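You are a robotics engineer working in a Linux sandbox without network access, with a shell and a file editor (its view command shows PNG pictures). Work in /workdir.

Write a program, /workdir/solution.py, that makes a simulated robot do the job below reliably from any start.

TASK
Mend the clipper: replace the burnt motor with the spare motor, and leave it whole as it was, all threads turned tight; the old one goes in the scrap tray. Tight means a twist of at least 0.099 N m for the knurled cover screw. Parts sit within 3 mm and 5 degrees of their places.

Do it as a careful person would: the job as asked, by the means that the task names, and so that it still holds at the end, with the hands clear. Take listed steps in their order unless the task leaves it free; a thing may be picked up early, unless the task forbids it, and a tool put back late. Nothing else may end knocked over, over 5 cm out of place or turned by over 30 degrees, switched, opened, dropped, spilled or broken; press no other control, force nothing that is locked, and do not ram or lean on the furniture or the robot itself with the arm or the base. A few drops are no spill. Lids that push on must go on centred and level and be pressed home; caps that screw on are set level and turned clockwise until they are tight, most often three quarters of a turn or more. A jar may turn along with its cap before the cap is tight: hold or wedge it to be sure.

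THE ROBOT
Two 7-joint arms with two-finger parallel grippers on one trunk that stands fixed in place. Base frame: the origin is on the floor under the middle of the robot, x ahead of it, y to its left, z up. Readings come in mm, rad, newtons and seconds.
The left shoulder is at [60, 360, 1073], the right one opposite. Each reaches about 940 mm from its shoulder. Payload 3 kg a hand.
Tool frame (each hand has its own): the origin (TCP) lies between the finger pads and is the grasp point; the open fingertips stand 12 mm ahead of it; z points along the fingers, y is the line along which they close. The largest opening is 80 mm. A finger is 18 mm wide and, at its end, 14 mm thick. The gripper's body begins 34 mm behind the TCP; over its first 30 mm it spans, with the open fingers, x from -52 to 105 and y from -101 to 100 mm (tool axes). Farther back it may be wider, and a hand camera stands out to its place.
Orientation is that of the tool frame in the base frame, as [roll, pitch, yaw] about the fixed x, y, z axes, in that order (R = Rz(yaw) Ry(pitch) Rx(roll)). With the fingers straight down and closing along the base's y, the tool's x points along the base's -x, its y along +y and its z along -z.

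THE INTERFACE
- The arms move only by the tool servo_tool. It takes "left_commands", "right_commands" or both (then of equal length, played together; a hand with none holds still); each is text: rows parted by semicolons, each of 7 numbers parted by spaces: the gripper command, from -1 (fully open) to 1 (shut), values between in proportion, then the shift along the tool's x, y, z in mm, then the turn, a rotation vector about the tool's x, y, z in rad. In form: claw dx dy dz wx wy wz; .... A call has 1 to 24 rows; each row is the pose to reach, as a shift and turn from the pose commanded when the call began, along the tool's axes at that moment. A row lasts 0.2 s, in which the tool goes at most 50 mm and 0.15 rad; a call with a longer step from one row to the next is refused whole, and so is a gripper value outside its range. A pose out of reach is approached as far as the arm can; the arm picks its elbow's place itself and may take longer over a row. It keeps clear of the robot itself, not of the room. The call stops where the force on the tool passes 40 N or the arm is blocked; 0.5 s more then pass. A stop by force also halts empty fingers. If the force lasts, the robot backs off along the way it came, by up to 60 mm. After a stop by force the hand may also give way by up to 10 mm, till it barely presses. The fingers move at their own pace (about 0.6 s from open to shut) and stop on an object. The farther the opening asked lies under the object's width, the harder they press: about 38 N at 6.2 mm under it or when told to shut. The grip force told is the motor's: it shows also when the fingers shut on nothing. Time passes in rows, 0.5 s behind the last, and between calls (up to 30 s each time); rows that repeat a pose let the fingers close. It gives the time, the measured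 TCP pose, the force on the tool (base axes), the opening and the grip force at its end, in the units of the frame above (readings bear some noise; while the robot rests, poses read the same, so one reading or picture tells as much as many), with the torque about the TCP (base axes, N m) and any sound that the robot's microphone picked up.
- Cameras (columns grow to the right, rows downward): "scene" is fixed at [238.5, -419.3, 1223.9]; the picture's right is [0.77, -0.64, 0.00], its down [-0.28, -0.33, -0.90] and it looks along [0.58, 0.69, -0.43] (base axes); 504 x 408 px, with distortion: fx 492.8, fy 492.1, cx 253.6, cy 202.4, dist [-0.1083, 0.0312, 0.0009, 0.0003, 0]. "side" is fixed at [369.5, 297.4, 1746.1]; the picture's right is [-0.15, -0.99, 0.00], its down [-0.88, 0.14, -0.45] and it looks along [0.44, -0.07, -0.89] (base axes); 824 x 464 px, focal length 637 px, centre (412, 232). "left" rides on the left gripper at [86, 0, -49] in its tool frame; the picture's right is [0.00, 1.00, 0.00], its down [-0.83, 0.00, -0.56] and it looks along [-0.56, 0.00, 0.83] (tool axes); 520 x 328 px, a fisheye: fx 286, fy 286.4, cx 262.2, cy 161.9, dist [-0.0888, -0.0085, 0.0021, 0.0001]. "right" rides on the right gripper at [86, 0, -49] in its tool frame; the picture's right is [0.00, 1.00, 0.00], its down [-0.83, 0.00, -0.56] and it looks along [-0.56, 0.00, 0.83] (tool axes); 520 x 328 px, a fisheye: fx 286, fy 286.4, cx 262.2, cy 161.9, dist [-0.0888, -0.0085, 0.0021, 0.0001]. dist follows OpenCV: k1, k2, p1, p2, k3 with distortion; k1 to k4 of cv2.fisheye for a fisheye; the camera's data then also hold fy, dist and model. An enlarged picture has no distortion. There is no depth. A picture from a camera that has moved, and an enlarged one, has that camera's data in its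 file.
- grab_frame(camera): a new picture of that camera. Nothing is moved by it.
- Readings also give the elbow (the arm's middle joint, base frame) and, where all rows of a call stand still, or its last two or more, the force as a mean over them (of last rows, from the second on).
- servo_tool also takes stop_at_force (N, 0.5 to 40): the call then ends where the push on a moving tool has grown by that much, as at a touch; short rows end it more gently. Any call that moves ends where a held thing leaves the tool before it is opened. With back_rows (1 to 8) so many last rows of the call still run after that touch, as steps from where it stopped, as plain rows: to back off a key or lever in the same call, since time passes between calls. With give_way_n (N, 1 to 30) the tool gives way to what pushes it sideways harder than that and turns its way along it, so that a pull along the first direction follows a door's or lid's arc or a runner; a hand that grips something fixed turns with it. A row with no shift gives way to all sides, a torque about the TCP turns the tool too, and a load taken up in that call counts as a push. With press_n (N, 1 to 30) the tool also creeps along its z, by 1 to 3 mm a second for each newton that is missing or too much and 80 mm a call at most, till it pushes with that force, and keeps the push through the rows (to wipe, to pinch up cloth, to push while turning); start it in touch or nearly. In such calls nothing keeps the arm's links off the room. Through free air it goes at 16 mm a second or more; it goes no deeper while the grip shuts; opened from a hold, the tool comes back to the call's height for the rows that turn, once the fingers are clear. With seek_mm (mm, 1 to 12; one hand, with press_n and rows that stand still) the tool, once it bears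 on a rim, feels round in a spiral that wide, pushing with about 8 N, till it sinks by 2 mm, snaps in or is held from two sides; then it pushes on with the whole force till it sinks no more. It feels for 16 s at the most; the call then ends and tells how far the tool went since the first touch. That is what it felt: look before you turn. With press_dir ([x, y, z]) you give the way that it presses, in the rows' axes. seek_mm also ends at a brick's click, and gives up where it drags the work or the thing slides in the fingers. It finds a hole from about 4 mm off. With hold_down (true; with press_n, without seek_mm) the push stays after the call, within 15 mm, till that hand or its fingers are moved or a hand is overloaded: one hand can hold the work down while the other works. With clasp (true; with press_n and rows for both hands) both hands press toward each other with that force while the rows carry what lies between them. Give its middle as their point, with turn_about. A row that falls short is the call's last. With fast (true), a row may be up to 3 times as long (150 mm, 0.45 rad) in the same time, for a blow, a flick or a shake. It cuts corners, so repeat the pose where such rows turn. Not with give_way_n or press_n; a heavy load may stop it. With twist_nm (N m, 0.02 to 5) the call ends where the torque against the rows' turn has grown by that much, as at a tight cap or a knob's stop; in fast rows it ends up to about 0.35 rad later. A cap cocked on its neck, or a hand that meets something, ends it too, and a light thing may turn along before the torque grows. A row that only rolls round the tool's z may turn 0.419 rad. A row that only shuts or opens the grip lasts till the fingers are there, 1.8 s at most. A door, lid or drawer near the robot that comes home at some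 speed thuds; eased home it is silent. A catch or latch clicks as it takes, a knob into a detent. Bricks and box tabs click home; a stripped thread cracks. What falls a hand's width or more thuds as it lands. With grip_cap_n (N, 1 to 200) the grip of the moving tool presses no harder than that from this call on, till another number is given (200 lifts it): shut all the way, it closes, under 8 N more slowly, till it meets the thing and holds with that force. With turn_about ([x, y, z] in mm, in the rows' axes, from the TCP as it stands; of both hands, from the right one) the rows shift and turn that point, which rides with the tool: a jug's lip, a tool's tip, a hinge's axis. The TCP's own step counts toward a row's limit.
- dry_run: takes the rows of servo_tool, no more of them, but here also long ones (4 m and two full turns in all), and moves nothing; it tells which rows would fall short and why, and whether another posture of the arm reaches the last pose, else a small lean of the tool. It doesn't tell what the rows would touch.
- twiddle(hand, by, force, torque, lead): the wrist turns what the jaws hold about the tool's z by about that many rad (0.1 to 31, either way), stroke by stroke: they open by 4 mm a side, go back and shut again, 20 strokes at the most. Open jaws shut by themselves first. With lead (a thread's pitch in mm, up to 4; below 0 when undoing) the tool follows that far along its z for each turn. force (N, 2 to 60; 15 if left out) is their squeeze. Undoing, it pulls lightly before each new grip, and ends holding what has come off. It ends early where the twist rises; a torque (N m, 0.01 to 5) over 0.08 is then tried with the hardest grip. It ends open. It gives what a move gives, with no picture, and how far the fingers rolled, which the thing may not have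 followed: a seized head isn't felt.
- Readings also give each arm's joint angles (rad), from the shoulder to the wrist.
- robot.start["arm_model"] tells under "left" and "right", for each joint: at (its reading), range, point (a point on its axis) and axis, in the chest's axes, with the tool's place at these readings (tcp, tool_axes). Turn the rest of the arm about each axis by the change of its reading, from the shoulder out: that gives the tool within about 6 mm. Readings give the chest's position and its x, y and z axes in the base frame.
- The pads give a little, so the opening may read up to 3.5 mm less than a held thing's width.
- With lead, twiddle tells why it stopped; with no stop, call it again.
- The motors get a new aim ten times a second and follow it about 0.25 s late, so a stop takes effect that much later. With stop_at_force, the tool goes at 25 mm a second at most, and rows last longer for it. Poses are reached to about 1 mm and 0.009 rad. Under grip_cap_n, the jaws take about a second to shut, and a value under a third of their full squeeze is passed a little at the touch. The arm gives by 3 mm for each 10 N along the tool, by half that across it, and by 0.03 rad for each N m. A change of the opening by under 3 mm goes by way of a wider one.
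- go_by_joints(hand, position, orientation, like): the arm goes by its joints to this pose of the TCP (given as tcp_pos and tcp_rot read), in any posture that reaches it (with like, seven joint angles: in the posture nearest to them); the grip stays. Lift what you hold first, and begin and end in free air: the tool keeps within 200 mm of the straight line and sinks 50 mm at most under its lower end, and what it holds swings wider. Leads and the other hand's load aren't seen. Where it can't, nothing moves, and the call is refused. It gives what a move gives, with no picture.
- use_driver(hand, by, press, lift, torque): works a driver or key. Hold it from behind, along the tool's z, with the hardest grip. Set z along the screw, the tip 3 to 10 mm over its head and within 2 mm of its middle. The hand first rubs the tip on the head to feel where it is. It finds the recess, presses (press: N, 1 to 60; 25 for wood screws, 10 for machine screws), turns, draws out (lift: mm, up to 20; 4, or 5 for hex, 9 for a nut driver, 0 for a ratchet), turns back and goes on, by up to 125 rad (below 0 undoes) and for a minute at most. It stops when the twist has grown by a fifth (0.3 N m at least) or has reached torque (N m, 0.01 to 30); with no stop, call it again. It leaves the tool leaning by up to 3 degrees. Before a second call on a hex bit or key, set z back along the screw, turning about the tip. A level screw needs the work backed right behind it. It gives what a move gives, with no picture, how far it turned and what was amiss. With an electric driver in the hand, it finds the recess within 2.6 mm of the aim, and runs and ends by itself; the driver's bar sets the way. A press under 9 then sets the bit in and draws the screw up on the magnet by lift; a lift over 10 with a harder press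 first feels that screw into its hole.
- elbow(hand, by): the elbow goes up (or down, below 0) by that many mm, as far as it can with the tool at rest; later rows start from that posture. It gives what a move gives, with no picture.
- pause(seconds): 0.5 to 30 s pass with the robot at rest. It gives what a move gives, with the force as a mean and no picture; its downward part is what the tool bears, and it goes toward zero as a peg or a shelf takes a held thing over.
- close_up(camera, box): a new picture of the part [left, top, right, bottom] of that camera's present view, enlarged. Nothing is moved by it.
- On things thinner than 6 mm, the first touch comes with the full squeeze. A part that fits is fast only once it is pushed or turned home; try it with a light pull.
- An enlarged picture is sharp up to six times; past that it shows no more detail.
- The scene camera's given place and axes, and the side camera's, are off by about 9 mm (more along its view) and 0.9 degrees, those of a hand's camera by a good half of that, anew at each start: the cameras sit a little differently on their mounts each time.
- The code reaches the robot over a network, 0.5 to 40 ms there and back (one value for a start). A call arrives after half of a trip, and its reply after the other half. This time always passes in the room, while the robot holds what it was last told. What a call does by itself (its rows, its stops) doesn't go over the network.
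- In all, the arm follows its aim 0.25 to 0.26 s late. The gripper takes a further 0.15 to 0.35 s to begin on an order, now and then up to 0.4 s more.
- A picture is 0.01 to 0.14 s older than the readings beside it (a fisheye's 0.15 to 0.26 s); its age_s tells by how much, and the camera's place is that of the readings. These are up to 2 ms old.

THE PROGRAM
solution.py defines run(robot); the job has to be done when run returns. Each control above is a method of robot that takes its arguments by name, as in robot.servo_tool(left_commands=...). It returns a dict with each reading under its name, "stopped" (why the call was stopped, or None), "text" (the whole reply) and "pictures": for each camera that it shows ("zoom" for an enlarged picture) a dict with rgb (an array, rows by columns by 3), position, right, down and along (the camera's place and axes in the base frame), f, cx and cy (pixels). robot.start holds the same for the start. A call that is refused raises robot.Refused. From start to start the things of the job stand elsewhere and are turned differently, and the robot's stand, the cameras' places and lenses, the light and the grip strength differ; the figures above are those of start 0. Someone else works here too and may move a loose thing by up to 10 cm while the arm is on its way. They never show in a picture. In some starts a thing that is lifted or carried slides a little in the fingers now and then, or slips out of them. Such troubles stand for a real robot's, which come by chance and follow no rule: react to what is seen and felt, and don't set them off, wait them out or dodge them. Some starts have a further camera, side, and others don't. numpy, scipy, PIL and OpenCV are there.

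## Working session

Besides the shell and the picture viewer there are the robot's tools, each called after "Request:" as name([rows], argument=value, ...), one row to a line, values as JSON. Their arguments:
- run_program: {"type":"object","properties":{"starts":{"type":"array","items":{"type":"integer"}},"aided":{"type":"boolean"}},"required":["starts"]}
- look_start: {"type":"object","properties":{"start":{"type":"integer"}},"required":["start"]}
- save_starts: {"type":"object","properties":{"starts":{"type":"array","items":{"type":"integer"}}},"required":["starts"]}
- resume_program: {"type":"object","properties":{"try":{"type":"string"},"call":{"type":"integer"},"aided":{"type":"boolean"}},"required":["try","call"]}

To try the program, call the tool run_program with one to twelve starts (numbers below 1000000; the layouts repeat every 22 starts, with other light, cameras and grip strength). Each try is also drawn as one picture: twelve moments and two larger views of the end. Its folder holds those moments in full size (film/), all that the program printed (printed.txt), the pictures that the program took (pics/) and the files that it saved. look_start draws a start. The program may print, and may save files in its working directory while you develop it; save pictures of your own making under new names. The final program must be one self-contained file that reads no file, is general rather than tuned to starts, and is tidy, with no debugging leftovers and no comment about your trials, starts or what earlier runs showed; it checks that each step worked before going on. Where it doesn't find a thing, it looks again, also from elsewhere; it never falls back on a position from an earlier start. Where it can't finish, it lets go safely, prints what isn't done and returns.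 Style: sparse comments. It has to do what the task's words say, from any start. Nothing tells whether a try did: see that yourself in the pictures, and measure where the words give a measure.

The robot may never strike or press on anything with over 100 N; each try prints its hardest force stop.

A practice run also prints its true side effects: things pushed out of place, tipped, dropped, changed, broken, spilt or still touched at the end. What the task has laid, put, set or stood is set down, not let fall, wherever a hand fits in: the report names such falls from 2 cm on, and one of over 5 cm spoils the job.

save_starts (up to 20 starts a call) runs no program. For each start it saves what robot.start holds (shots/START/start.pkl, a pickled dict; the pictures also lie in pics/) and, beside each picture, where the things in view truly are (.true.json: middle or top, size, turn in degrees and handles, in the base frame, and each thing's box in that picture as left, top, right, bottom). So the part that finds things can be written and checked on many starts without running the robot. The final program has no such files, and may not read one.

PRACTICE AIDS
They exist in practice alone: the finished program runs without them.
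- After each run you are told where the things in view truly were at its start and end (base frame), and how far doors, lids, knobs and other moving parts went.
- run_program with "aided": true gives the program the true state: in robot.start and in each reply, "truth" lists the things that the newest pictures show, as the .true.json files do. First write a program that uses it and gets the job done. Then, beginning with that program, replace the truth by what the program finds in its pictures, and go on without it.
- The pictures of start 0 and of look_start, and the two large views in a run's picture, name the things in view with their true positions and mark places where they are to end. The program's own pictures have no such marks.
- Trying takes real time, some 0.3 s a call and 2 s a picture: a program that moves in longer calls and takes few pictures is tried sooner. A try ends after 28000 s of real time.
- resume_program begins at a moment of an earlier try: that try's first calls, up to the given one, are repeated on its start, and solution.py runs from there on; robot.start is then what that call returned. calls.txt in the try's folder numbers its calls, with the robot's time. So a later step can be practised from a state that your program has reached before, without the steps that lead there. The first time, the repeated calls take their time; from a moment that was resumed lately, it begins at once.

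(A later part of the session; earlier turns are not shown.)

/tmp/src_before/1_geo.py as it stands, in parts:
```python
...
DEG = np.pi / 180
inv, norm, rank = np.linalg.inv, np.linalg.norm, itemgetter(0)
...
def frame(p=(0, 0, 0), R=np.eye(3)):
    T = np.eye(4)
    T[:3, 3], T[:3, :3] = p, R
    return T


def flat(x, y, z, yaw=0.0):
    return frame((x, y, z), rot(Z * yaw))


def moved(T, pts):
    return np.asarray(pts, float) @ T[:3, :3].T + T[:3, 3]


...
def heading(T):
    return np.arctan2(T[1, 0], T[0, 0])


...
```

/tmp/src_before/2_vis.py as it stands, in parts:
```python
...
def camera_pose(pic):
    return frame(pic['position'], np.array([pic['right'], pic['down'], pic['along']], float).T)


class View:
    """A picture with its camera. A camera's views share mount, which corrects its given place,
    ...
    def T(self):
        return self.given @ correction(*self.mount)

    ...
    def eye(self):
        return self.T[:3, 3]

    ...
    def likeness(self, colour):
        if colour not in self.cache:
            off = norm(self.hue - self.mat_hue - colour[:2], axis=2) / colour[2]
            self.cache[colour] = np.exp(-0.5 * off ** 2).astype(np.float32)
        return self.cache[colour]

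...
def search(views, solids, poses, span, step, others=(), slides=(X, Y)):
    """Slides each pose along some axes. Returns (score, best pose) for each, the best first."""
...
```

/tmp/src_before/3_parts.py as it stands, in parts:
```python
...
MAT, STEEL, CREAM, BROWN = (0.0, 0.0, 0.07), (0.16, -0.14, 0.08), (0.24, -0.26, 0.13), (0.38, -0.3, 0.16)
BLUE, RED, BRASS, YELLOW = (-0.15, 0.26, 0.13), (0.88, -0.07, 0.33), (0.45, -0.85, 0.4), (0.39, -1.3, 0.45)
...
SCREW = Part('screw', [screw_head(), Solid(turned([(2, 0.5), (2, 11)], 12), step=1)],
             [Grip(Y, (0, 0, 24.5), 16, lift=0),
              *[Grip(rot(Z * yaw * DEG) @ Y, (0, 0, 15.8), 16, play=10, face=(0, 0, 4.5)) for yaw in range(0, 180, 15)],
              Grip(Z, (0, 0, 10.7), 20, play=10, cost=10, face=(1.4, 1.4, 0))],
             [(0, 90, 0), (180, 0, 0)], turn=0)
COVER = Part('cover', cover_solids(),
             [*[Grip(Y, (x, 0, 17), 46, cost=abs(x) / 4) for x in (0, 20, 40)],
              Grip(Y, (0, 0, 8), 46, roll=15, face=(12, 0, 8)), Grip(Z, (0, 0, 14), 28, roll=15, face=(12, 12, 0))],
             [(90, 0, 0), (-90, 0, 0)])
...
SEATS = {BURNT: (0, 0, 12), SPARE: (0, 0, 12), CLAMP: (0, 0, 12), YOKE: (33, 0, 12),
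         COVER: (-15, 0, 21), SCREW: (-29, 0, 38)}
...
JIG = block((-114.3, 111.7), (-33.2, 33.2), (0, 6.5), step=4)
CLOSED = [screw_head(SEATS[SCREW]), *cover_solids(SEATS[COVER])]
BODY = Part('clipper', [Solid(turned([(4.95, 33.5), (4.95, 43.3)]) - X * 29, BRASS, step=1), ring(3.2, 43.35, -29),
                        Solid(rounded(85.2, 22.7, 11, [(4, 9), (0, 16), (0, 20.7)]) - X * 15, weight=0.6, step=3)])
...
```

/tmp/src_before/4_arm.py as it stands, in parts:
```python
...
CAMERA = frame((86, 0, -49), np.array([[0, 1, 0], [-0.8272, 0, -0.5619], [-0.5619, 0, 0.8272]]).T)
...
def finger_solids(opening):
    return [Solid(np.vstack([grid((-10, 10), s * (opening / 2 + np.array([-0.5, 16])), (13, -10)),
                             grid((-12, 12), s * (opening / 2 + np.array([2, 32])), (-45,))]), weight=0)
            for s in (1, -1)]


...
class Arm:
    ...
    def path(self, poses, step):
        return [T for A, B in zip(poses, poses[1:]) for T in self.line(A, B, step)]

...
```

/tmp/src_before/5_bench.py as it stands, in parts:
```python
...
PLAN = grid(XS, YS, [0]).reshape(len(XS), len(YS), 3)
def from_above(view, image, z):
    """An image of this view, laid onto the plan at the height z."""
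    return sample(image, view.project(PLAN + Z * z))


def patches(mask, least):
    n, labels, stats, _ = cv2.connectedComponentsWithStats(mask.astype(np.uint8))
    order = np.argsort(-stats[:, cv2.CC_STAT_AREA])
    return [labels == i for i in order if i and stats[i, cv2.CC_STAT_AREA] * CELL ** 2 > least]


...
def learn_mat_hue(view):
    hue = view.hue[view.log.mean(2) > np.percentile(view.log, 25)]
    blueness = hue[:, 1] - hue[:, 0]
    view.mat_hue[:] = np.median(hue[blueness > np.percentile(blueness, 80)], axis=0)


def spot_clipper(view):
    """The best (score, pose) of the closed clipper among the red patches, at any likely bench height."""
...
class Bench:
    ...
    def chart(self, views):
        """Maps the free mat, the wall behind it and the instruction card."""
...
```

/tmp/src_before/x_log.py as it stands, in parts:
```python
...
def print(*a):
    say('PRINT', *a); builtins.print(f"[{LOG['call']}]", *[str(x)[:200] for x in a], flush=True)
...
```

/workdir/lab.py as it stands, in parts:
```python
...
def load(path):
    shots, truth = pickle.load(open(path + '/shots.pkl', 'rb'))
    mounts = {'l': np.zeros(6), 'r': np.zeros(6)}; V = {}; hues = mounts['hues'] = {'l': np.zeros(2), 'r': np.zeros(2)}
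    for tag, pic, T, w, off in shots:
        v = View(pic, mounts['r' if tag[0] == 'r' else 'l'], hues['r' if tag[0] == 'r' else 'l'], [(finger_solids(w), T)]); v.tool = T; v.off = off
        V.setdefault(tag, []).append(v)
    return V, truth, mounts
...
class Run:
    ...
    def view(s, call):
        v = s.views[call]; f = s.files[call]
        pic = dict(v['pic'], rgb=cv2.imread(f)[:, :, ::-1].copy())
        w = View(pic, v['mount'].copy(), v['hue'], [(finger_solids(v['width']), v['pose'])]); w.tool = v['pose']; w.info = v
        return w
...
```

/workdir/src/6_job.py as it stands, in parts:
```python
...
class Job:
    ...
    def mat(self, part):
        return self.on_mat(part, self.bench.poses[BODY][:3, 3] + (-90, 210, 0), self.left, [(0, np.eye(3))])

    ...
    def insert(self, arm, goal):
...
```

```bash
cd /workdir && cp solution.py old/solution_047.py && ls runs/047_start206 && ls runs/047_start206/pics | wc -l && cut -c1-230 runs/047_start206/calls.txt | sed -n '1,6p' && echo ... && cut -c1-200 runs/047_start206/calls.txt | grep -n -i "stop\|heard" | tail -30; ls runs/047_start206/pics | grep png | tail -120 | tr '\n' ' '
```

```text
calls.txt
film
film.png
pics
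printed.txt
solution.py
326
1 2.8 s servo_tool
2 4.7 s servo_tool
3 5.7 s pause
4 5.7 s grab_frame
5 10.2 s servo_tool
6 11.2 s pause
...
341_zoom.png 345_zoom.png 348_zoom.png 351_zoom.png 359_zoom.png 371_zoom.png 374_zoom.png 377_zoom.png 380_zoom.png 391_zoom.png 404_zoom.png 407_zoom.png 411_zoom.png 414_zoom.png 426_left.png 429_zoom.png 433_zoom.png 436_zoom.png 440_zoom.png 444_zoom.png 447_zoom.png 450_zoom.png 454_zoom.png 458_zoom.png 461_zoom.png 464_zoom.png 468_zoom.png 472_zoom.png 475_zoom.png 478_zoom.png 482_zoom.png 486_zoom.png 489_zoom.png 492_zoom.png 496_zoom.png 499_zoom.png 502_zoom.png 507_zoom.png 510_zoom.png 513_zoom.png 516_zoom.png 521_zoom.png 524_zoom.png 527_zoom.png 531_zoom.png 535_zoom.png 538_left.png 541_left.png 544_left.png 548_left.png 552_zoom.png 555_left.png 558_zoom.png 561_zoom.png 564_zoom.png 568_zoom.png 572_zoom.png 575_zoom.png 578_zoom.png 582_zoom.png 585_zoom.png 589_zoom.png 592_zoom.png 596_zoom.png 599_zoom.png 602_zoom.png 605_zoom.png 610_zoom.png 613_zoom.png 616_zoom.png 619_zoom.png 623_zoom.png 626_zoom.png 630_zoom.png 634_zoom.png 637_zoom.png 640_zoom.png 643_zoom.png 647_zoom.png 651_zoom.png 654_zoom.png 657_zoom.png 661_zoom.png 664_left.png 667_left.png 670_left.png 673_left.png 677_zoom.png 680_left.png 683_zoom.png 686_zoom.png 689_zoom.png 693_zoom.png 696_zoom.png 699_zoom.png 703_zoom.png 707_zoom.png 710_zoom.png 713_zoom.png 716_zoom.png 720_zoom.png 724_zoom.png 727_zoom.png 730_zoom.png 734_zoom.png 737_zoom.png 740_zoom.png 744_zoom.png 747_zoom.png 750_zoom.png 754_zoom.png 758_zoom.png 761_zoom.png 764_zoom.png 767_zoom.png 771_zoom.png 775_left.png 778_left.png 781_left.png 784_left.png 
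```

```bash
cd /workdir && cut -c1-330 runs/047_start20/calls.txt | sed -n '1,75p' | cut -c1-170
```

```text
1 2.6 s servo_tool
2 4.5 s servo_tool
3 5.5 s pause
4 5.5 s grab_frame
5 10.2 s servo_tool
6 11.2 s pause
7 11.2 s grab_frame
8 19.9 s servo_tool
9 23.4 s servo_tool
10 24.4 s pause
11 24.4 s grab_frame
12 29.2 s servo_tool
13 30.2 s pause
14 30.2 s grab_frame
15 35.1 s servo_tool
16 36.1 s pause
17 36.1 s close_up
18 39.4 s servo_tool
19 40.4 s pause
20 40.4 s close_up
21 44.3 s servo_tool
22 45.3 s pause
23 45.3 s close_up
24 50.2 s servo_tool
25 51.2 s pause
26 51.2 s close_up
27 54.0 s servo_tool
28 55.0 s pause
29 55.0 s close_up
30 58.8 s servo_tool
31 59.8 s pause
32 59.9 s close_up
33 63.6 s servo_tool
34 66.5 s servo_tool
35 67.2 s servo_tool
36 68.0 s servo_tool
37 68.7 s servo_tool
38 69.4 s servo_tool
39 70.1 s servo_tool
40 70.8 s servo_tool
41 73.5 s servo_tool
42 74.8 s servo_tool
43 79.5 s servo_tool
44 80.5 s pause
45 80.5 s close_up
46 84.7 s servo_tool
47 85.7 s pause
48 85.7 s close_up
49 90.5 s servo_tool
50 91.5 s pause
51 91.5 s close_up
52 95.4 s servo_tool
53 96.4 s pause
54 96.4 s close_up
55 105.5 s servo_tool
56 106.5 s pause
57 106.5 s close_up
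58 110.5 s servo_tool
59 111.5 s pause
60 111.5 s close_up
61 116.8 s servo_tool
62 120.7 s servo_tool
63 121.7 s pause
64 121.7 s close_up
65 122.8 s pause
66 122.8 s grab_frame
67 126.2 s servo_tool
68 127.3 s pause
69 127.3 s close_up
70 132.0 s servo_tool
71 133.0 s pause
72 133.0 s close_up
73 136.4 s servo_tool
74 137.4 s pause
75 137.4 s close_up
```

```bash
cd /workdir; cat mont.py; ls runs/047_start206/pics | grep png | awk -F_ '$1>=335' | head -40 | tr '\n' ' '; echo; awk '$2>640 && $2<1000' runs/047_start206/calls.txt | awk '{printf "%s:%s:%s ", $1,$2,substr($4,1,2)}'
```

```text
import sys, cv2, numpy as np
# mont.py out cols width files...
out, cols, w = sys.argv[1], int(sys.argv[2]), int(sys.argv[3])
ims=[]
for f in sys.argv[4:]:
    im=cv2.imread(f); im=cv2.resize(im,(w,int(w*im.shape[0]/im.shape[1])),interpolation=cv2.INTER_AREA if im.shape[1]>w else cv2.INTER_CUBIC)
    cv2.putText(im,f.split('/')[-1][:-4],(3,14),0,0.45,(0,255,255),1); ims.append(im)
rows=[]
for i in range(0,len(ims),cols):
    r=ims[i:i+cols]; h=max(x.shape[0] for x in r)
    c=np.zeros((h,w*cols,3),np.uint8)
    for j,x in enumerate(r): c[:x.shape[0],j*w:(j+1)*w]=x
    rows.append(c)
cv2.imwrite(out,np.vstack(rows))
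341_zoom.png 345_zoom.png 348_zoom.png 351_zoom.png 359_zoom.png 371_zoom.png 374_zoom.png 377_zoom.png 380_zoom.png 391_zoom.png 404_zoom.png 407_zoom.png 411_zoom.png 414_zoom.png 426_left.png 429_zoom.png 433_zoom.png 436_zoom.png 440_zoom.png 444_zoom.png 447_zoom.png 450_zoom.png 454_zoom.png 458_zoom.png 461_zoom.png 464_zoom.png 468_zoom.png 472_zoom.png 475_zoom.png 478_zoom.png 482_zoom.png 486_zoom.png 489_zoom.png 492_zoom.png 496_zoom.png 499_zoom.png 502_zoom.png 507_zoom.png 510_zoom.png 513_zoom.png 
395:640.3:pa 396:640.3:cl 397:644.4:se 398:645.4:pa 399:645.4:cl 400:655.5:se 401:656.5:pa 402:656.5:cl 403:661.1:se 404:664.2:se 405:665.2:pa 406:665.2:cl 407:688.0:se 408:689.0:pa 409:689.0:cl 410:693.1:se 411:694.1:pa 412:694.1:cl 413:702.9:se 414:703.9:pa 415:703.9:cl 416:708.4:se 417:711.5:se 418:712.5:pa 419:712.5:cl 420:736.8:se 421:737.8:pa 422:737.8:cl 423:741.9:se 424:742.9:pa 425:742.9:cl 426:753.3:se 427:754.3:pa 428:754.3:cl 429:758.9:se 430:762.0:se 431:763.0:pa 432:763.0:cl 433:792.6:se 434:793.6:pa 435:793.6:cl 436:797.6:se 437:798.6:pa 438:798.6:cl 439:801.9:se 440:802.9:pa 441:802.9:cl 442:807.7:se 443:809.0:se 444:810.0:pa 445:810.0:cl 446:813.9:se 447:814.9:pa 448:814.9:cl 449:824.9:se 450:825.9:pa 451:825.9:cl 452:830.5:se 453:833.6:se 454:834.6:pa 455:834.6:cl 456:859.4:se 457:860.4:pa 458:860.4:cl 459:864.3:se 460:865.3:pa 461:865.3:cl 462:874.6:se 463:875.6:pa 464:875.6:cl 465:880.2:se 466:883.3:se 467:884.3:pa 468:884.3:cl 469:908.6:se 470:909.6:pa 471:909.6:cl 472:913.7:se 473:914.7:pa 474:914.7:cl 475:925.9:se 476:926.9:pa 477:926.9:cl 478:931.5:se 479:934.6:se 480:935.6:pa 481:935.6:cl 482:964.2:se 483:965.2:pa 484:965.2:gr 485:968.7:se 486:969.7:pa 487:969.7:gr 488:972.5:se 489:973.5:pa 490:973.5:gr 491:977.1:se 492:978.1:pa 493:978.1:gr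 494:983.2:se 495:983.9:se 496:984.9:pa 497:984.9:cl 498:988.8:se 499:989.8:pa 500:989.8:gr 501:992.2:se 502:993.2:pa 503:993.2:cl 504:997.3:se 505:998.3:pa 506:998.3:cl 
```

```bash
cd /workdir && ls runs/047_start20/pics | grep png | head -12; ls runs/047_start20/film; ls runs/047_start42/pics | grep png | head -12; head -20 runs/047_start42/calls.txt
```

```text
000_left.png
000_right.png
000_scene.png
000_side.png
005_left.png
009_left.png
014_left.png
018_left.png
022_zoom.png
026_zoom.png
029_zoom.png
033_zoom.png
00_0s.png
01_40s.png
02_73s.png
03_112s.png
04_163s.png
05_205s.png
06_288s.png
07_358s.png
08_499s.png
09_690s.png
10_767s.png
11_877s.png
000_left.png
000_right.png
000_scene.png
000_side.png
005_left.png
009_left.png
013_zoom.png
016_zoom.png
020_zoom.png
024_zoom.png
027_zoom.png
031_zoom.png
1 2.5 s servo_tool
2 4.5 s servo_tool
3 5.5 s pause
4 5.5 s grab_frame
5 10.1 s servo_tool
6 11.1 s pause
7 11.1 s grab_frame
8 16.0 s servo_tool
9 17.0 s pause
10 17.0 s close_up
11 20.4 s servo_tool
12 21.4 s pause
13 21.4 s close_up
14 25.3 s servo_tool
15 26.4 s pause
16 26.4 s close_up
17 31.3 s servo_tool
18 32.3 s pause
19 32.3 s close_up
20 35.2 s servo_tool
```

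```bash
cd /workdir && P=runs/047_start206/pics; python3 mont.py /tmp/a.png 5 260 $(for n in 371 374 377 380 391 404 407 411 414; do echo $P/${n}_zoom.png; done) $P/426_left.png $(for n in 429 433 436 440 444 447 450 454 458 461; do echo $P/${n}_zoom.png; done); P=runs/047_start20/pics; python3 mont.py /tmp/b.png 3 430 $P/000_scene.png $P/000_side.png $P/005_left.png $P/009_left.png $P/014_left.png $P/018_left.png
```

```text
(no output)
```

View /tmp/a.png

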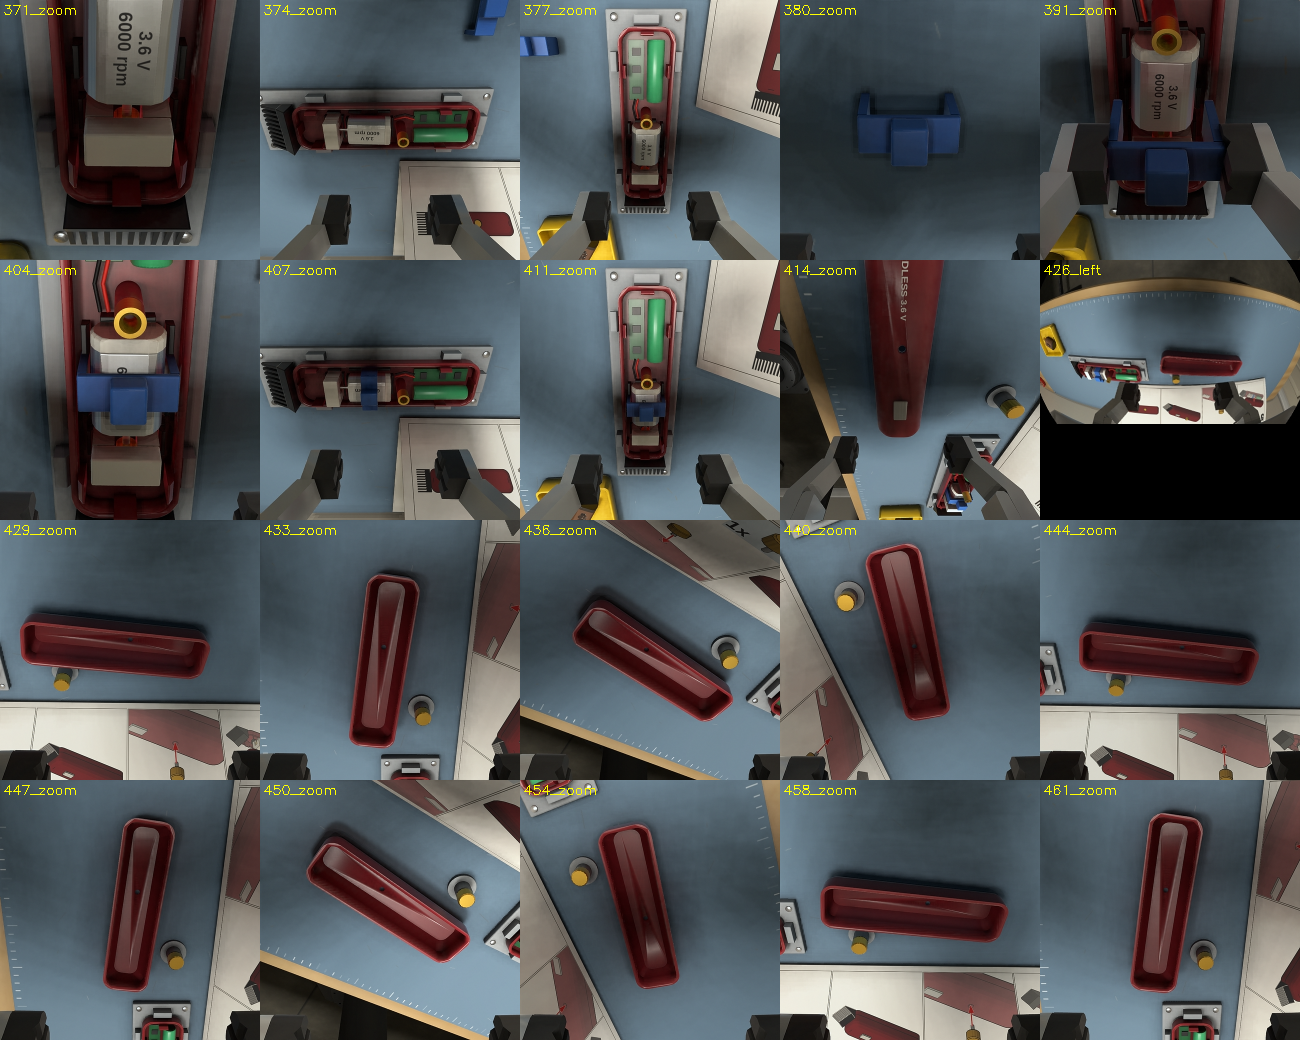

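View /tmp/b.png

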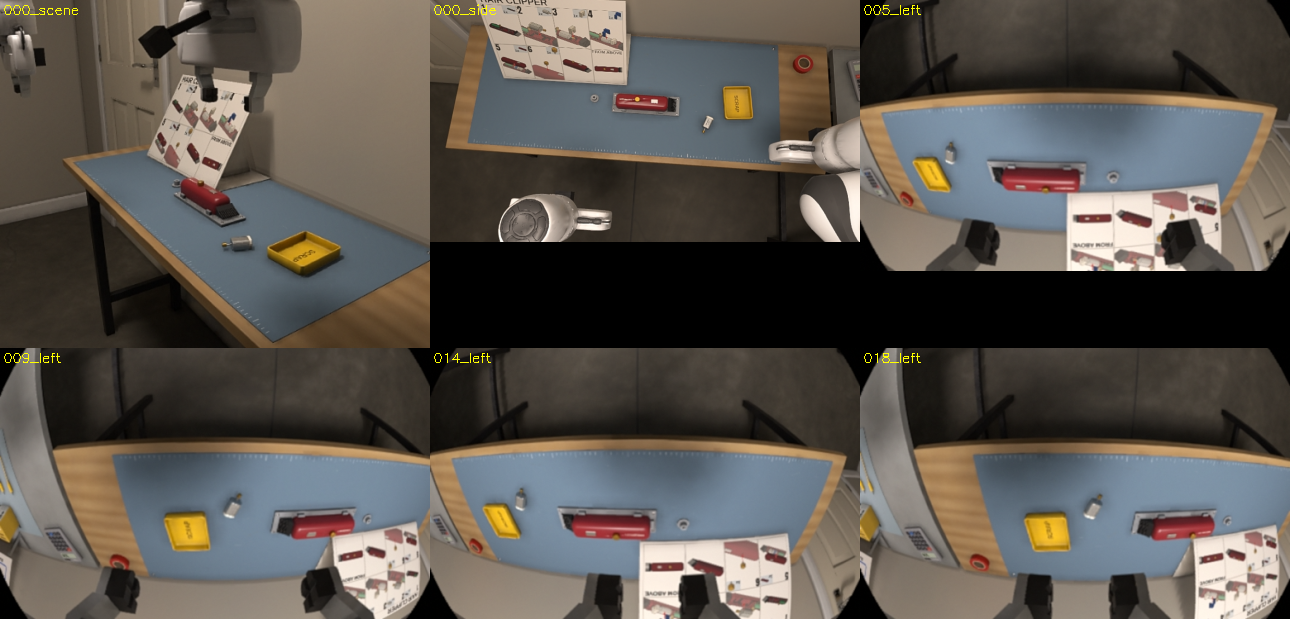

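```bash
cd /workdir && cat runs/047_start20/pics/005_left.json | head -c 900; echo; ls; cat py; sed -n 1,60p lab.py
```

```text
{"position": [435.4, 250.2, 1131.2], "right": [-0.0003, 1.0, 0.0001], "down": [0.8273, 0.0001, 0.5619], "along": [0.5619, 0.0002, -0.8273], "f": 286.0, "cx": 262.2, "cy": 161.9, "fy": 286.4, "dist": [-0.0888, -0.0085, 0.0021, 0.0001], "model": "fisheye", "age_s": 0.178}
__pycache__
base.py
build.sh
dev.py
lab.py
lg
mock.py
mont.py
old
pics
py
runs
shots
solution.py
src
start0
v
vis.py
#!/bin/sh
cd /workdir; rm -f v/a.png; PYTHONPATH=/workdir:$PYTHONPATH exec python3 "$@"
import pickle, glob, sys, time
sys.path.insert(0,'/workdir')
for f in sorted(glob.glob(__import__('os').environ.get('SRC', '/workdir/src') + '/[0-9]_*.py')): exec(compile(open(f).read(), f, 'exec'))
from dev import *
def load(path):
    shots, truth = pickle.load(open(path + '/shots.pkl', 'rb'))
    mounts = {'l': np.zeros(6), 'r': np.zeros(6)}; V = {}; hues = mounts['hues'] = {'l': np.zeros(2), 'r': np.zeros(2)}
    for tag, pic, T, w, off in shots:
        v = View(pic, mounts['r' if tag[0] == 'r' else 'l'], hues['r' if tag[0] == 'r' else 'l'], [(finger_solids(w), T)]); v.tool = T; v.off = off
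        V.setdefault(tag, []).append(v)
    return V, truth, mounts
import os
PARTS = {p.name: p for p in (SCREW, COVER, CLAMP, YOKE, BURNT, SPARE, STAND, TRAY, BODY)}
TRUE_NAME = {SCREW: 'knurled cover screw', COVER: 'clipper cover', CLAMP: 'motor clamp', YOKE: 'drive yoke', BURNT: 'burnt motor', SPARE: 'spare motor', STAND: 'screw stand', TRAY: 'scrap tray', BODY: 'hair clipper body'}
def unpickle(f):
    out = []
    with open(f, 'rb') as h:
        while True:
            try: out.append(pickle.load(h))
            except EOFError: return out
class Run:
    def __init__(s, run, start):
        s.dir = f'/workdir/runs/{run:03d}_start{start}'
        s.views = {v['call']: v for v in unpickle(s.dir + '/views.pkl')}
        fs = sorted((f for f in glob.glob(s.dir + '/pics/*.png') if not os.path.basename(f).startswith('000')), key=lambda f: int(os.path.basename(f).split('_')[0]))
        s.files = dict(zip(s.views, fs[-len(s.views):]))
        s.matches = unpickle(s.dir + '/matches.pkl')
    def view(s, call):
        v = s.views[call]; f = s.files[call]
        pic = dict(v['pic'], rgb=cv2.imread(f)[:, :, ::-1].copy())
        w = View(pic, v['mount'].copy(), v['hue'], [(finger_solids(v['width']), v['pose'])]); w.tool = v['pose']; w.info = v
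        return w
def recal(R):
    cs = [c for c in R.views if c < 27 and R.files[c].endswith('zoom.png') and R.views[c]['side'] == 'left'][:6]
    mount = R.views[[c for c in R.views if c > cs[-1]][0]]['mount'].copy(); old = mount.copy()
    V = [R.view(c) for c in cs]
    for v in V: v.mount = mount
    s, body = calibrate(V, pickle.load(open(R.dir + '/bench.pkl', 'rb'))[1]['clipper'], True)
    print('recal', round(s, 2), old, '->', mount, body[:3, 3])
    return mount, body
```

```bash
cd /workdir && cat > /tmp/spot.py <<'E'
from lab import *
import json
np.set_printoptions(precision=2, suppress=True, linewidth=170)
def fileview(f, mount, hue, width=80):
    pic = json.load(open(f[:-4] + '.json')); pic['rgb'] = cv2.imread(f)[:, :, ::-1].copy()
    pose = camera_pose(pic) @ inv(CAMERA)
    return View(pic, mount, hue, [(finger_solids(width), pose)])
def spots(view):
    level, found = 780, []
    for patch in patches(from_above(view, view.likeness(RED), level) > 0.4, 3000)[:6]:
        pts = PLAN[patch] + Z * level
        along = np.linalg.svd(pts - pts.mean(0), full_matrices=False)[2][0]
        ray, yaw = pts.mean(0) - view.eye, np.arctan2(along[1], along[0])
        poses = [flat(*(view.eye + ray * (z + 35 - view.eye[2]) / ray[2] - Z * 35), yaw + back + turn) @ frame(X * 15)
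                 for z in range(620, 870, 15) for back in (0, np.pi) for turn in (-0.06, 0, 0.06)]
        found.append(search([view], [*CLOSED, JIG], poses, 12, 3)[:4])
    return found
if __name__ == '__main__':
  for d, names in (('047_start20', ('005_left', '009_left', '014_left', '018_left')), ('047_start42', ('005_left', '009_left'))):
    mount, hue = np.zeros(6), np.zeros(2)
    for k, n in enumerate(names):
        v = fileview(f'runs/{d}/pics/{n}.png', mount, hue, 80 if k < 2 else 40)
        if k % 2 == 0: learn_mat_hue(v)
        for f in spots(v):
            print(d, n, ' | '.join(f'{s:.3f} {T[:3, 3]} {heading(T) / DEG:.0f}' for s, T in f))
E
./py /tmp/spot.py
```

```text
047_start20 005_left 0.643 [791.97 158.13 755.  ] -89 | 0.640 [804.37 154.74 740.  ] -89 | 0.630 [806.48 154.76 740.  ] -93 | 0.619 [805.27 154.78 740.  ] -86
047_start20 005_left 0.369 [1062.21  600.67  620.  ] 62 | 0.361 [1045.88  592.95  635.  ] 62 | 0.339 [1049.66  592.5   635.  ] 58 | 0.336 [1062.99  597.22  620.  ] 58
047_start20 005_left 0.381 [1137.46  459.04  620.  ] -124 | 0.368 [1135.22  455.56  620.  ] -121 | 0.358 [1136.73  456.57  620.  ] -128 | 0.358 [1112.17  451.98  635.  ] -124
047_start20 005_left 0.564 [1142.25  780.24  620.  ] 64 | 0.550 [1123.29  766.59  635.  ] 64 | 0.550 [1104.32  752.94  650.  ] 64 | 0.548 [1137.34  765.67  620.  ] -119
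047_start20 009_left 0.635 [808.77 163.13 740.  ] -91 | 0.623 [793.13 155.22 755.  ] -91 | 0.595 [807.88 163.17 740.  ] -94 | 0.587 [792.23 155.26 755.  ] -94
047_start20 009_left 0.260 [1067.08  737.13  620.  ] 60 | 0.257 [1045.94  699.24  620.  ] -120 | 0.256 [1038.47  696.79  635.  ] 60 | 0.253 [1026.33  673.89  635.  ] -120
047_start20 009_left 0.325 [979.19 490.62 725.  ] -114 | 0.322 [956.52 467.37 740.  ] -114 | 0.320 [1163.8   679.89  620.  ] 59 | 0.320 [1160.02  677.34  620.  ] 62
047_start20 014_left 0.645 [807.04 157.95 740.  ] -90 | 0.643 [792.08 158.13 755.  ] -90 | 0.634 [806.14 154.97 740.  ] -93 | 0.632 [791.18 158.15 755.  ] -93
047_start20 014_left 0.336 [1023.03  585.16  650.  ] 58 | 0.335 [1064.22  607.02  620.  ] 58 | 0.326 [1050.35  599.54  635.  ] 61 | 0.325 [1042.13  596.09  635.  ] 58
047_start20 014_left 0.269 [811.24 347.79 845.  ] -120 | 0.266 [783.29 340.41 860.  ] -120 | 0.259 [804.32 366.37 860.  ] 60 | 0.249 [832.27 397.75 845.  ] 60
047_start20 014_left 0.355 [1155.87  810.72  620.  ] 64 | 0.352 [1142.77  783.73  620.  ] -116 | 0.338 [1141.97  784.15  620.  ] -119 | 0.335 [1138.2   781.62  620.  ] -123
047_start20 014_left 0.375 [1125.76  338.64  620.  ] 85 | 0.375 [1120.96  341.69  620.  ] 92 | 0.371 [1124.86  338.69  620.  ] 89 | 0.357 [1103.73  333.29  635.  ] 89
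047_start20 018_left 0.615 [793.95 153.12 755.  ] -91 | 0.615 [809.64 164.07 740.  ] -91 | 0.591 [808.74 164.11 740.  ] -95 | 0.583 [793.05 153.16 755.  ] -95
047_start20 018_left 0.264 [1082.26  753.92  620.  ] 59 | 0.252 [1050.36  707.35  635.  ] 59 | 0.251 [975.33 625.88 680.  ] -121 | 0.251 [935.54 574.75 710.  ] -121
047_start20 018_left 0.325 [962.95 473.16 740.  ] -115 | 0.321 [1171.68  684.76  620.  ] 62 | 0.321 [985.88 496.63 725.  ] -115 | 0.316 [1175.47  687.31  620.  ] 59
047_start42 005_left 0.653 [787.92 162.2  740.  ] -90 | 0.623 [802.64 159.18 725.  ] -90 | 0.615 [773.2  165.21 755.  ] -90 | 0.611 [800.54 159.21 725.  ] -86
047_start42 005_left 0.328 [999.22 584.2  650.  ] 62 | 0.327 [1036.49  596.99  620.  ] 62 | 0.325 [1014.85  589.1   635.  ] 62 | 0.311 [983.59 576.31 665.  ] 62
047_start42 005_left 0.362 [1103.66  459.65  620.  ] -123 | 0.350 [1101.42  453.18  620.  ] -120 | 0.348 [1108.92  463.17  620.  ] -127 | 0.343 [1088.99  463.91  635.  ] -120
047_start42 009_left 0.656 [791.67 164.92 740.  ] -91 | 0.623 [790.77 164.96 740.  ] -94 | 0.616 [776.72 153.96 755.  ] -91 | 0.591 [775.82 154.   755.  ] -94
047_start42 009_left 0.271 [1037.79  724.59  620.  ] 60 | 0.271 [1015.9   699.33  635.  ] 60 | 0.263 [997.01 674.07 650.  ] 60 | 0.259 [981.12 651.81 665.  ] 60
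047_start42 009_left 0.334 [935.96 465.64 740.  ] -114 | 0.329 [957.75 488.73 725.  ] -114 | 0.317 [979.55 511.83 710.  ] -114 | 0.316 [1132.15  674.52  620.  ] 63
047_start42 009_left 0.348 [1095.96  451.92  620.  ] -95 | 0.338 [1101.47  484.82  620.  ] 85 | 0.334 [1088.18  455.18  620.  ] -102 | 0.324 [1099.37  478.72  620.  ] 82
```

```bash
cd /workdir && cat mock.py | head -70; cat dev.py | head -40
```

```text
# kinematic stand-in: checks row limits and the flow of the job, with perfect sight
import sys, os, json, glob, pickle
os.makedirs('/tmp/mock', exist_ok=True); os.chdir('/tmp/mock')
src = ''.join(open(f).read() for f in sorted(glob.glob('/workdir/src/[0-9]_*.py')))
exec(compile(src, 'sol', 'exec'))
def world(n):
    f = sorted(glob.glob(f'/workdir/runs/*_start{n}/bench.pkl'))
    if f: return pickle.load(open(f[-1], 'rb'))
    T = {}
    for f in glob.glob(f'/workdir/shots/{n}/pics/*.true.json'):
        for t in json.load(open(f))['things']: T[t['name']] = t
    b = flat(*T['hair clipper body']['centre'][:2], 742, -np.pi / 2)
    P = {'clipper': b, 'screw stand': b @ frame((-175, 10, 0)), 'spare motor': SPARE.resting(rot(Z * T['spare motor']['yaw'] * DEG), *T['spare motor']['centre'][:2], 742),
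         'scrap tray': flat(*(T['scrap tray'].get('top') or T['scrap tray']['centre'])[:2], 742, T['scrap tray']['yaw'] * DEG)}
    mat = (abs(PLAN[..., 0] - b[0, 3] - 40) < 210) & (abs(PLAN[..., 1] - 130) < 500)
    return 742, P, [([(np.array([0, 58, -100]), np.array([300, 480, 300]))], flat(b[0, 3] + 52, b[1, 3] + 29, 742) @ frame(R=rot(Y * CARD_LEAN)))], mat
class Robot:
    class Refused(Exception): pass
    def __init__(s, n):
        s.start = pickle.load(open('/workdir/shots/0/start.pkl', 'rb')); s.r = dict(s.start); s.t = 0; s.calls = 0; s.turn = 0; s.least = {}
        s.T = {k: frame(s.start[k + '_tcp_pos'], Rotation.from_euler('xyz', s.start[k + '_tcp_rot']).as_matrix()) for k in ('left', 'right')}
    def reply(s, stopped=None):
        s.calls += 1; r = dict(s.r, stopped=stopped)
        for k, T in s.T.items():
            r[k + '_tcp_pos'] = T[:3, 3].copy(); r[k + '_tcp_rot'] = Rotation.from_matrix(T[:3, :3]).as_euler('xyz'); r[k + '_mean force'] = [0, 0, 0]
        return r
    def pause(s, seconds): s.t += seconds; return s.reply()
    def twiddle(s, **k): return s.reply('torque')
    def servo_tool(s, left_commands=None, right_commands=None, **o):
        k = 'left' if left_commands else 'right'; rows = np.array([r.split() for r in (left_commands or right_commands).split(';')], float)
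        assert len(rows) <= 24; T0 = s.T[k]; arm = getattr(s.job, k); s.t += 0.5
        for row in rows:
            T = T0 @ frame(row[1:4], rot(row[4:])); d, a = gap(s.T[k], T); w = rotvec(inv(s.T[k]) @ T); s.t += 0.2
            assert d <= 50 and (a <= 0.15 or a <= 0.419 and norm(w[:2]) < 1e-3), (d, a)
            if arm.spare_reach(T) < -1: print('   short', k, T[:3, 3].round(), round(arm.spare_reach(T)))
            f = sys._getframe(); names = []
            while f: names.append(f.f_code.co_name); f.f_code.co_name == 'put' and arm.part and setattr(s, 'goal', f.f_locals['goal'] @ arm.grasp); f = f.f_back
            if 'put' in names and 'lower' in names and T[2, 3] < s.goal[2, 3]: s.T[k] = s.goal; return s.reply('force')
            if 'twist_nm' in o:
                s.turn += a
                if s.turn > 38: return s.reply('torque')
            s.T[k] = T; op = (1 - row[0]) * 40
            wide = next((fr for fr in [sys._getframe(i) for i in range(1, len(names))] if fr.f_code.co_name == 'take_hold'), None)
            s.r[k + '_gripper_width'] = arm.grip.width - 1 if arm.part else wide.f_locals['grip'].width - 1 if wide else max(op, 15)
        return s.reply()
for n in map(int, sys.argv[1:]):
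    z, P, card, mat = world(n); robot = Robot(n); print('=== layout', n)
    P = {p: P[p.name] for p in (BODY, STAND, SPARE, TRAY)}
    Arm.photo = lambda self, p=None, half=None: type('V', (), dict(hidden_by=[]))()
    def survey(self):
        robot.job = self; b = self.bench; b.z, b.card, b.mat = z, card, mat; b.poses = dict(P); b.poses.update({p: P[BODY] @ frame(SEATS[p]) for p in (COVER, SCREW)})
    Job.survey = survey; Bench.recheck = lambda *a, **k: True; Job.check_grasp = lambda *a, **k: True; Job.confirm = lambda *a: None; Bench.refit_clipper = lambda *a: True; Job.hunt = lambda *a: None
    if not hasattr(Job, 'plan0'): Job.plan0, Job.over0 = Job.plan, Job.over_screw
    import time
    def plan(self, part, goals, arms, *a, **k):
        t = time.time(); r, cost = Job.plan0(self, part, goals, arms, *a, **k)
        if r:
            out = []
            for T in ([self.bench.poses[part] @ r[1]] if part in self.bench.poses else []) + [r[3] @ r[1]]:
                lean, yaw, _ = r[0].split(T); out.append(f'{T[:3, 3].round()} yaw {yaw / DEG:.0f} reach {r[0].spare_reach(T):.0f} hand {self.bench.clearance(moved(T, HAND_POINTS), [part]):.0f}')
            print(f'{part.name:12s} {cost:.0f} {r[0].side} z{r[1][2, 3]:.0f} lean {norm(lean) / DEG:.0f}:', ' -> '.join(out), f'{time.time() - t:.1f}s' * (time.time() - t > 1))
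        else: print(part.name, 'no plan', f'{time.time() - t:.1f}s')
        return r, cost
    def over(self):
        r = Job.over0(self); print('arc', round(r[1] / DEG), round(r[2] / DEG)); return r
    Job.plan, Job.over_screw = plan, over
    run(robot); print('calls', robot.calls, 'time', round(robot.t))
import json, glob, cv2, numpy as np
np.set_printoptions(precision=2, suppress=True, linewidth=150)
def loadpic(f):
    f = f[:-4] if f.endswith('.png') else f
    pic = json.load(open(f + '.json')); pic['rgb'] = cv2.imread(f + '.png')[:, :, ::-1].copy(); return pic
def draw(items, gain=1.6):
    ims = {}
    for view, solids, T, others in items:
        if id(view) not in ims: ims[id(view)] = np.clip(255 * (view.rgb[:, :, ::-1] / 255.) ** (1 / gain), 0, 255).astype(np.uint8).copy()
        im = ims[id(view)]
        P, uv, n, w = view.contour(solids, T, others)
        for u, k in zip(uv, w):
            cv2.circle(im, (int(u[0] * 16), int(u[1] * 16)), 14, (0, 255, 0) if k > 0.5 else (255, 255, 0), -1, cv2.LINE_AA, 4)
    return list(ims.values())
def sheet(ims, cols=3, w=520, out='/workdir/v/a.png'):
    ims = [cv2.resize(i, (w, int(w * i.shape[0] / i.shape[1])), interpolation=cv2.INTER_AREA) for i in ims]
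    rows = []
    for i in range(0, len(ims), cols):
        r = ims[i:i + cols]; c = np.zeros((max(x.shape[0] for x in r), w * cols, 3), np.uint8)
        for j, x in enumerate(r): c[:x.shape[0], j * w:(j + 1) * w] = x
        rows.append(c)
    cv2.imwrite(out, np.vstack(rows))
OFF0 = np.array([.27, -1.03, 1.6]); M0 = np.array([5.0, 2.95, 6.1, .55, .85, .52])
def pic0(run, n):
    pic = loadpic(f'/workdir/runs/{run:03d}_start0/pics/{n:03d}_zoom'); pic['position'] = np.array(pic['position']) - OFF0; return pic
def SC(*s): return np.diag([*s, 1.])
```

```bash
cd /workdir && cat > /tmp/spot2.py <<'E'
import sys; sys.path.insert(0,'/tmp')
from spot import *
d = sys.argv[1]
mount, hue = np.zeros(6), np.zeros(2)
V = [fileview(f'runs/{d}/pics/{n}.png', mount, hue) for n in sys.argv[2:]]
learn_mat_hue(V[0])
best = max((spot_clipper(v) for v in V), key=rank)
b = Bench(); T = best[1]; b.z = T[2, 3]; b.poses.update({BODY: T, **{part: T @ frame(SEATS[part]) for part in (COVER, SCREW)}}); b.chart(V)
print(best[0], T[:3, 3], 'wall', b.wall)
for (box,), C in b.card: print('card', moved(C, [0, box[0][1], 0]), moved(C, [0, box[1][1], 0]))
cv2.imwrite('/tmp/a.png', np.hstack([b.mat.astype(np.uint8) * 255, (255 * from_above(V[0], V[0].likeness(MAT), b.z)).astype(np.uint8)]))
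E
./py /tmp/spot2.py 047_start20 005_left 009_left;  cp /tmp/a.png /tmp/b.png; ./py /tmp/spot2.py 047_start42 005_left 009_left
```

```text
0.6432761690738321 [791.97 158.13 755.  ] wall 1040.0
card [854.   223.27 755.  ] [856.15 652.32 755.  ]
0.6557989944831403 [791.67 164.92 740.  ] wall 1037.5
card [851.55 228.43 740.  ] [853.74 667.42 740.  ]
```

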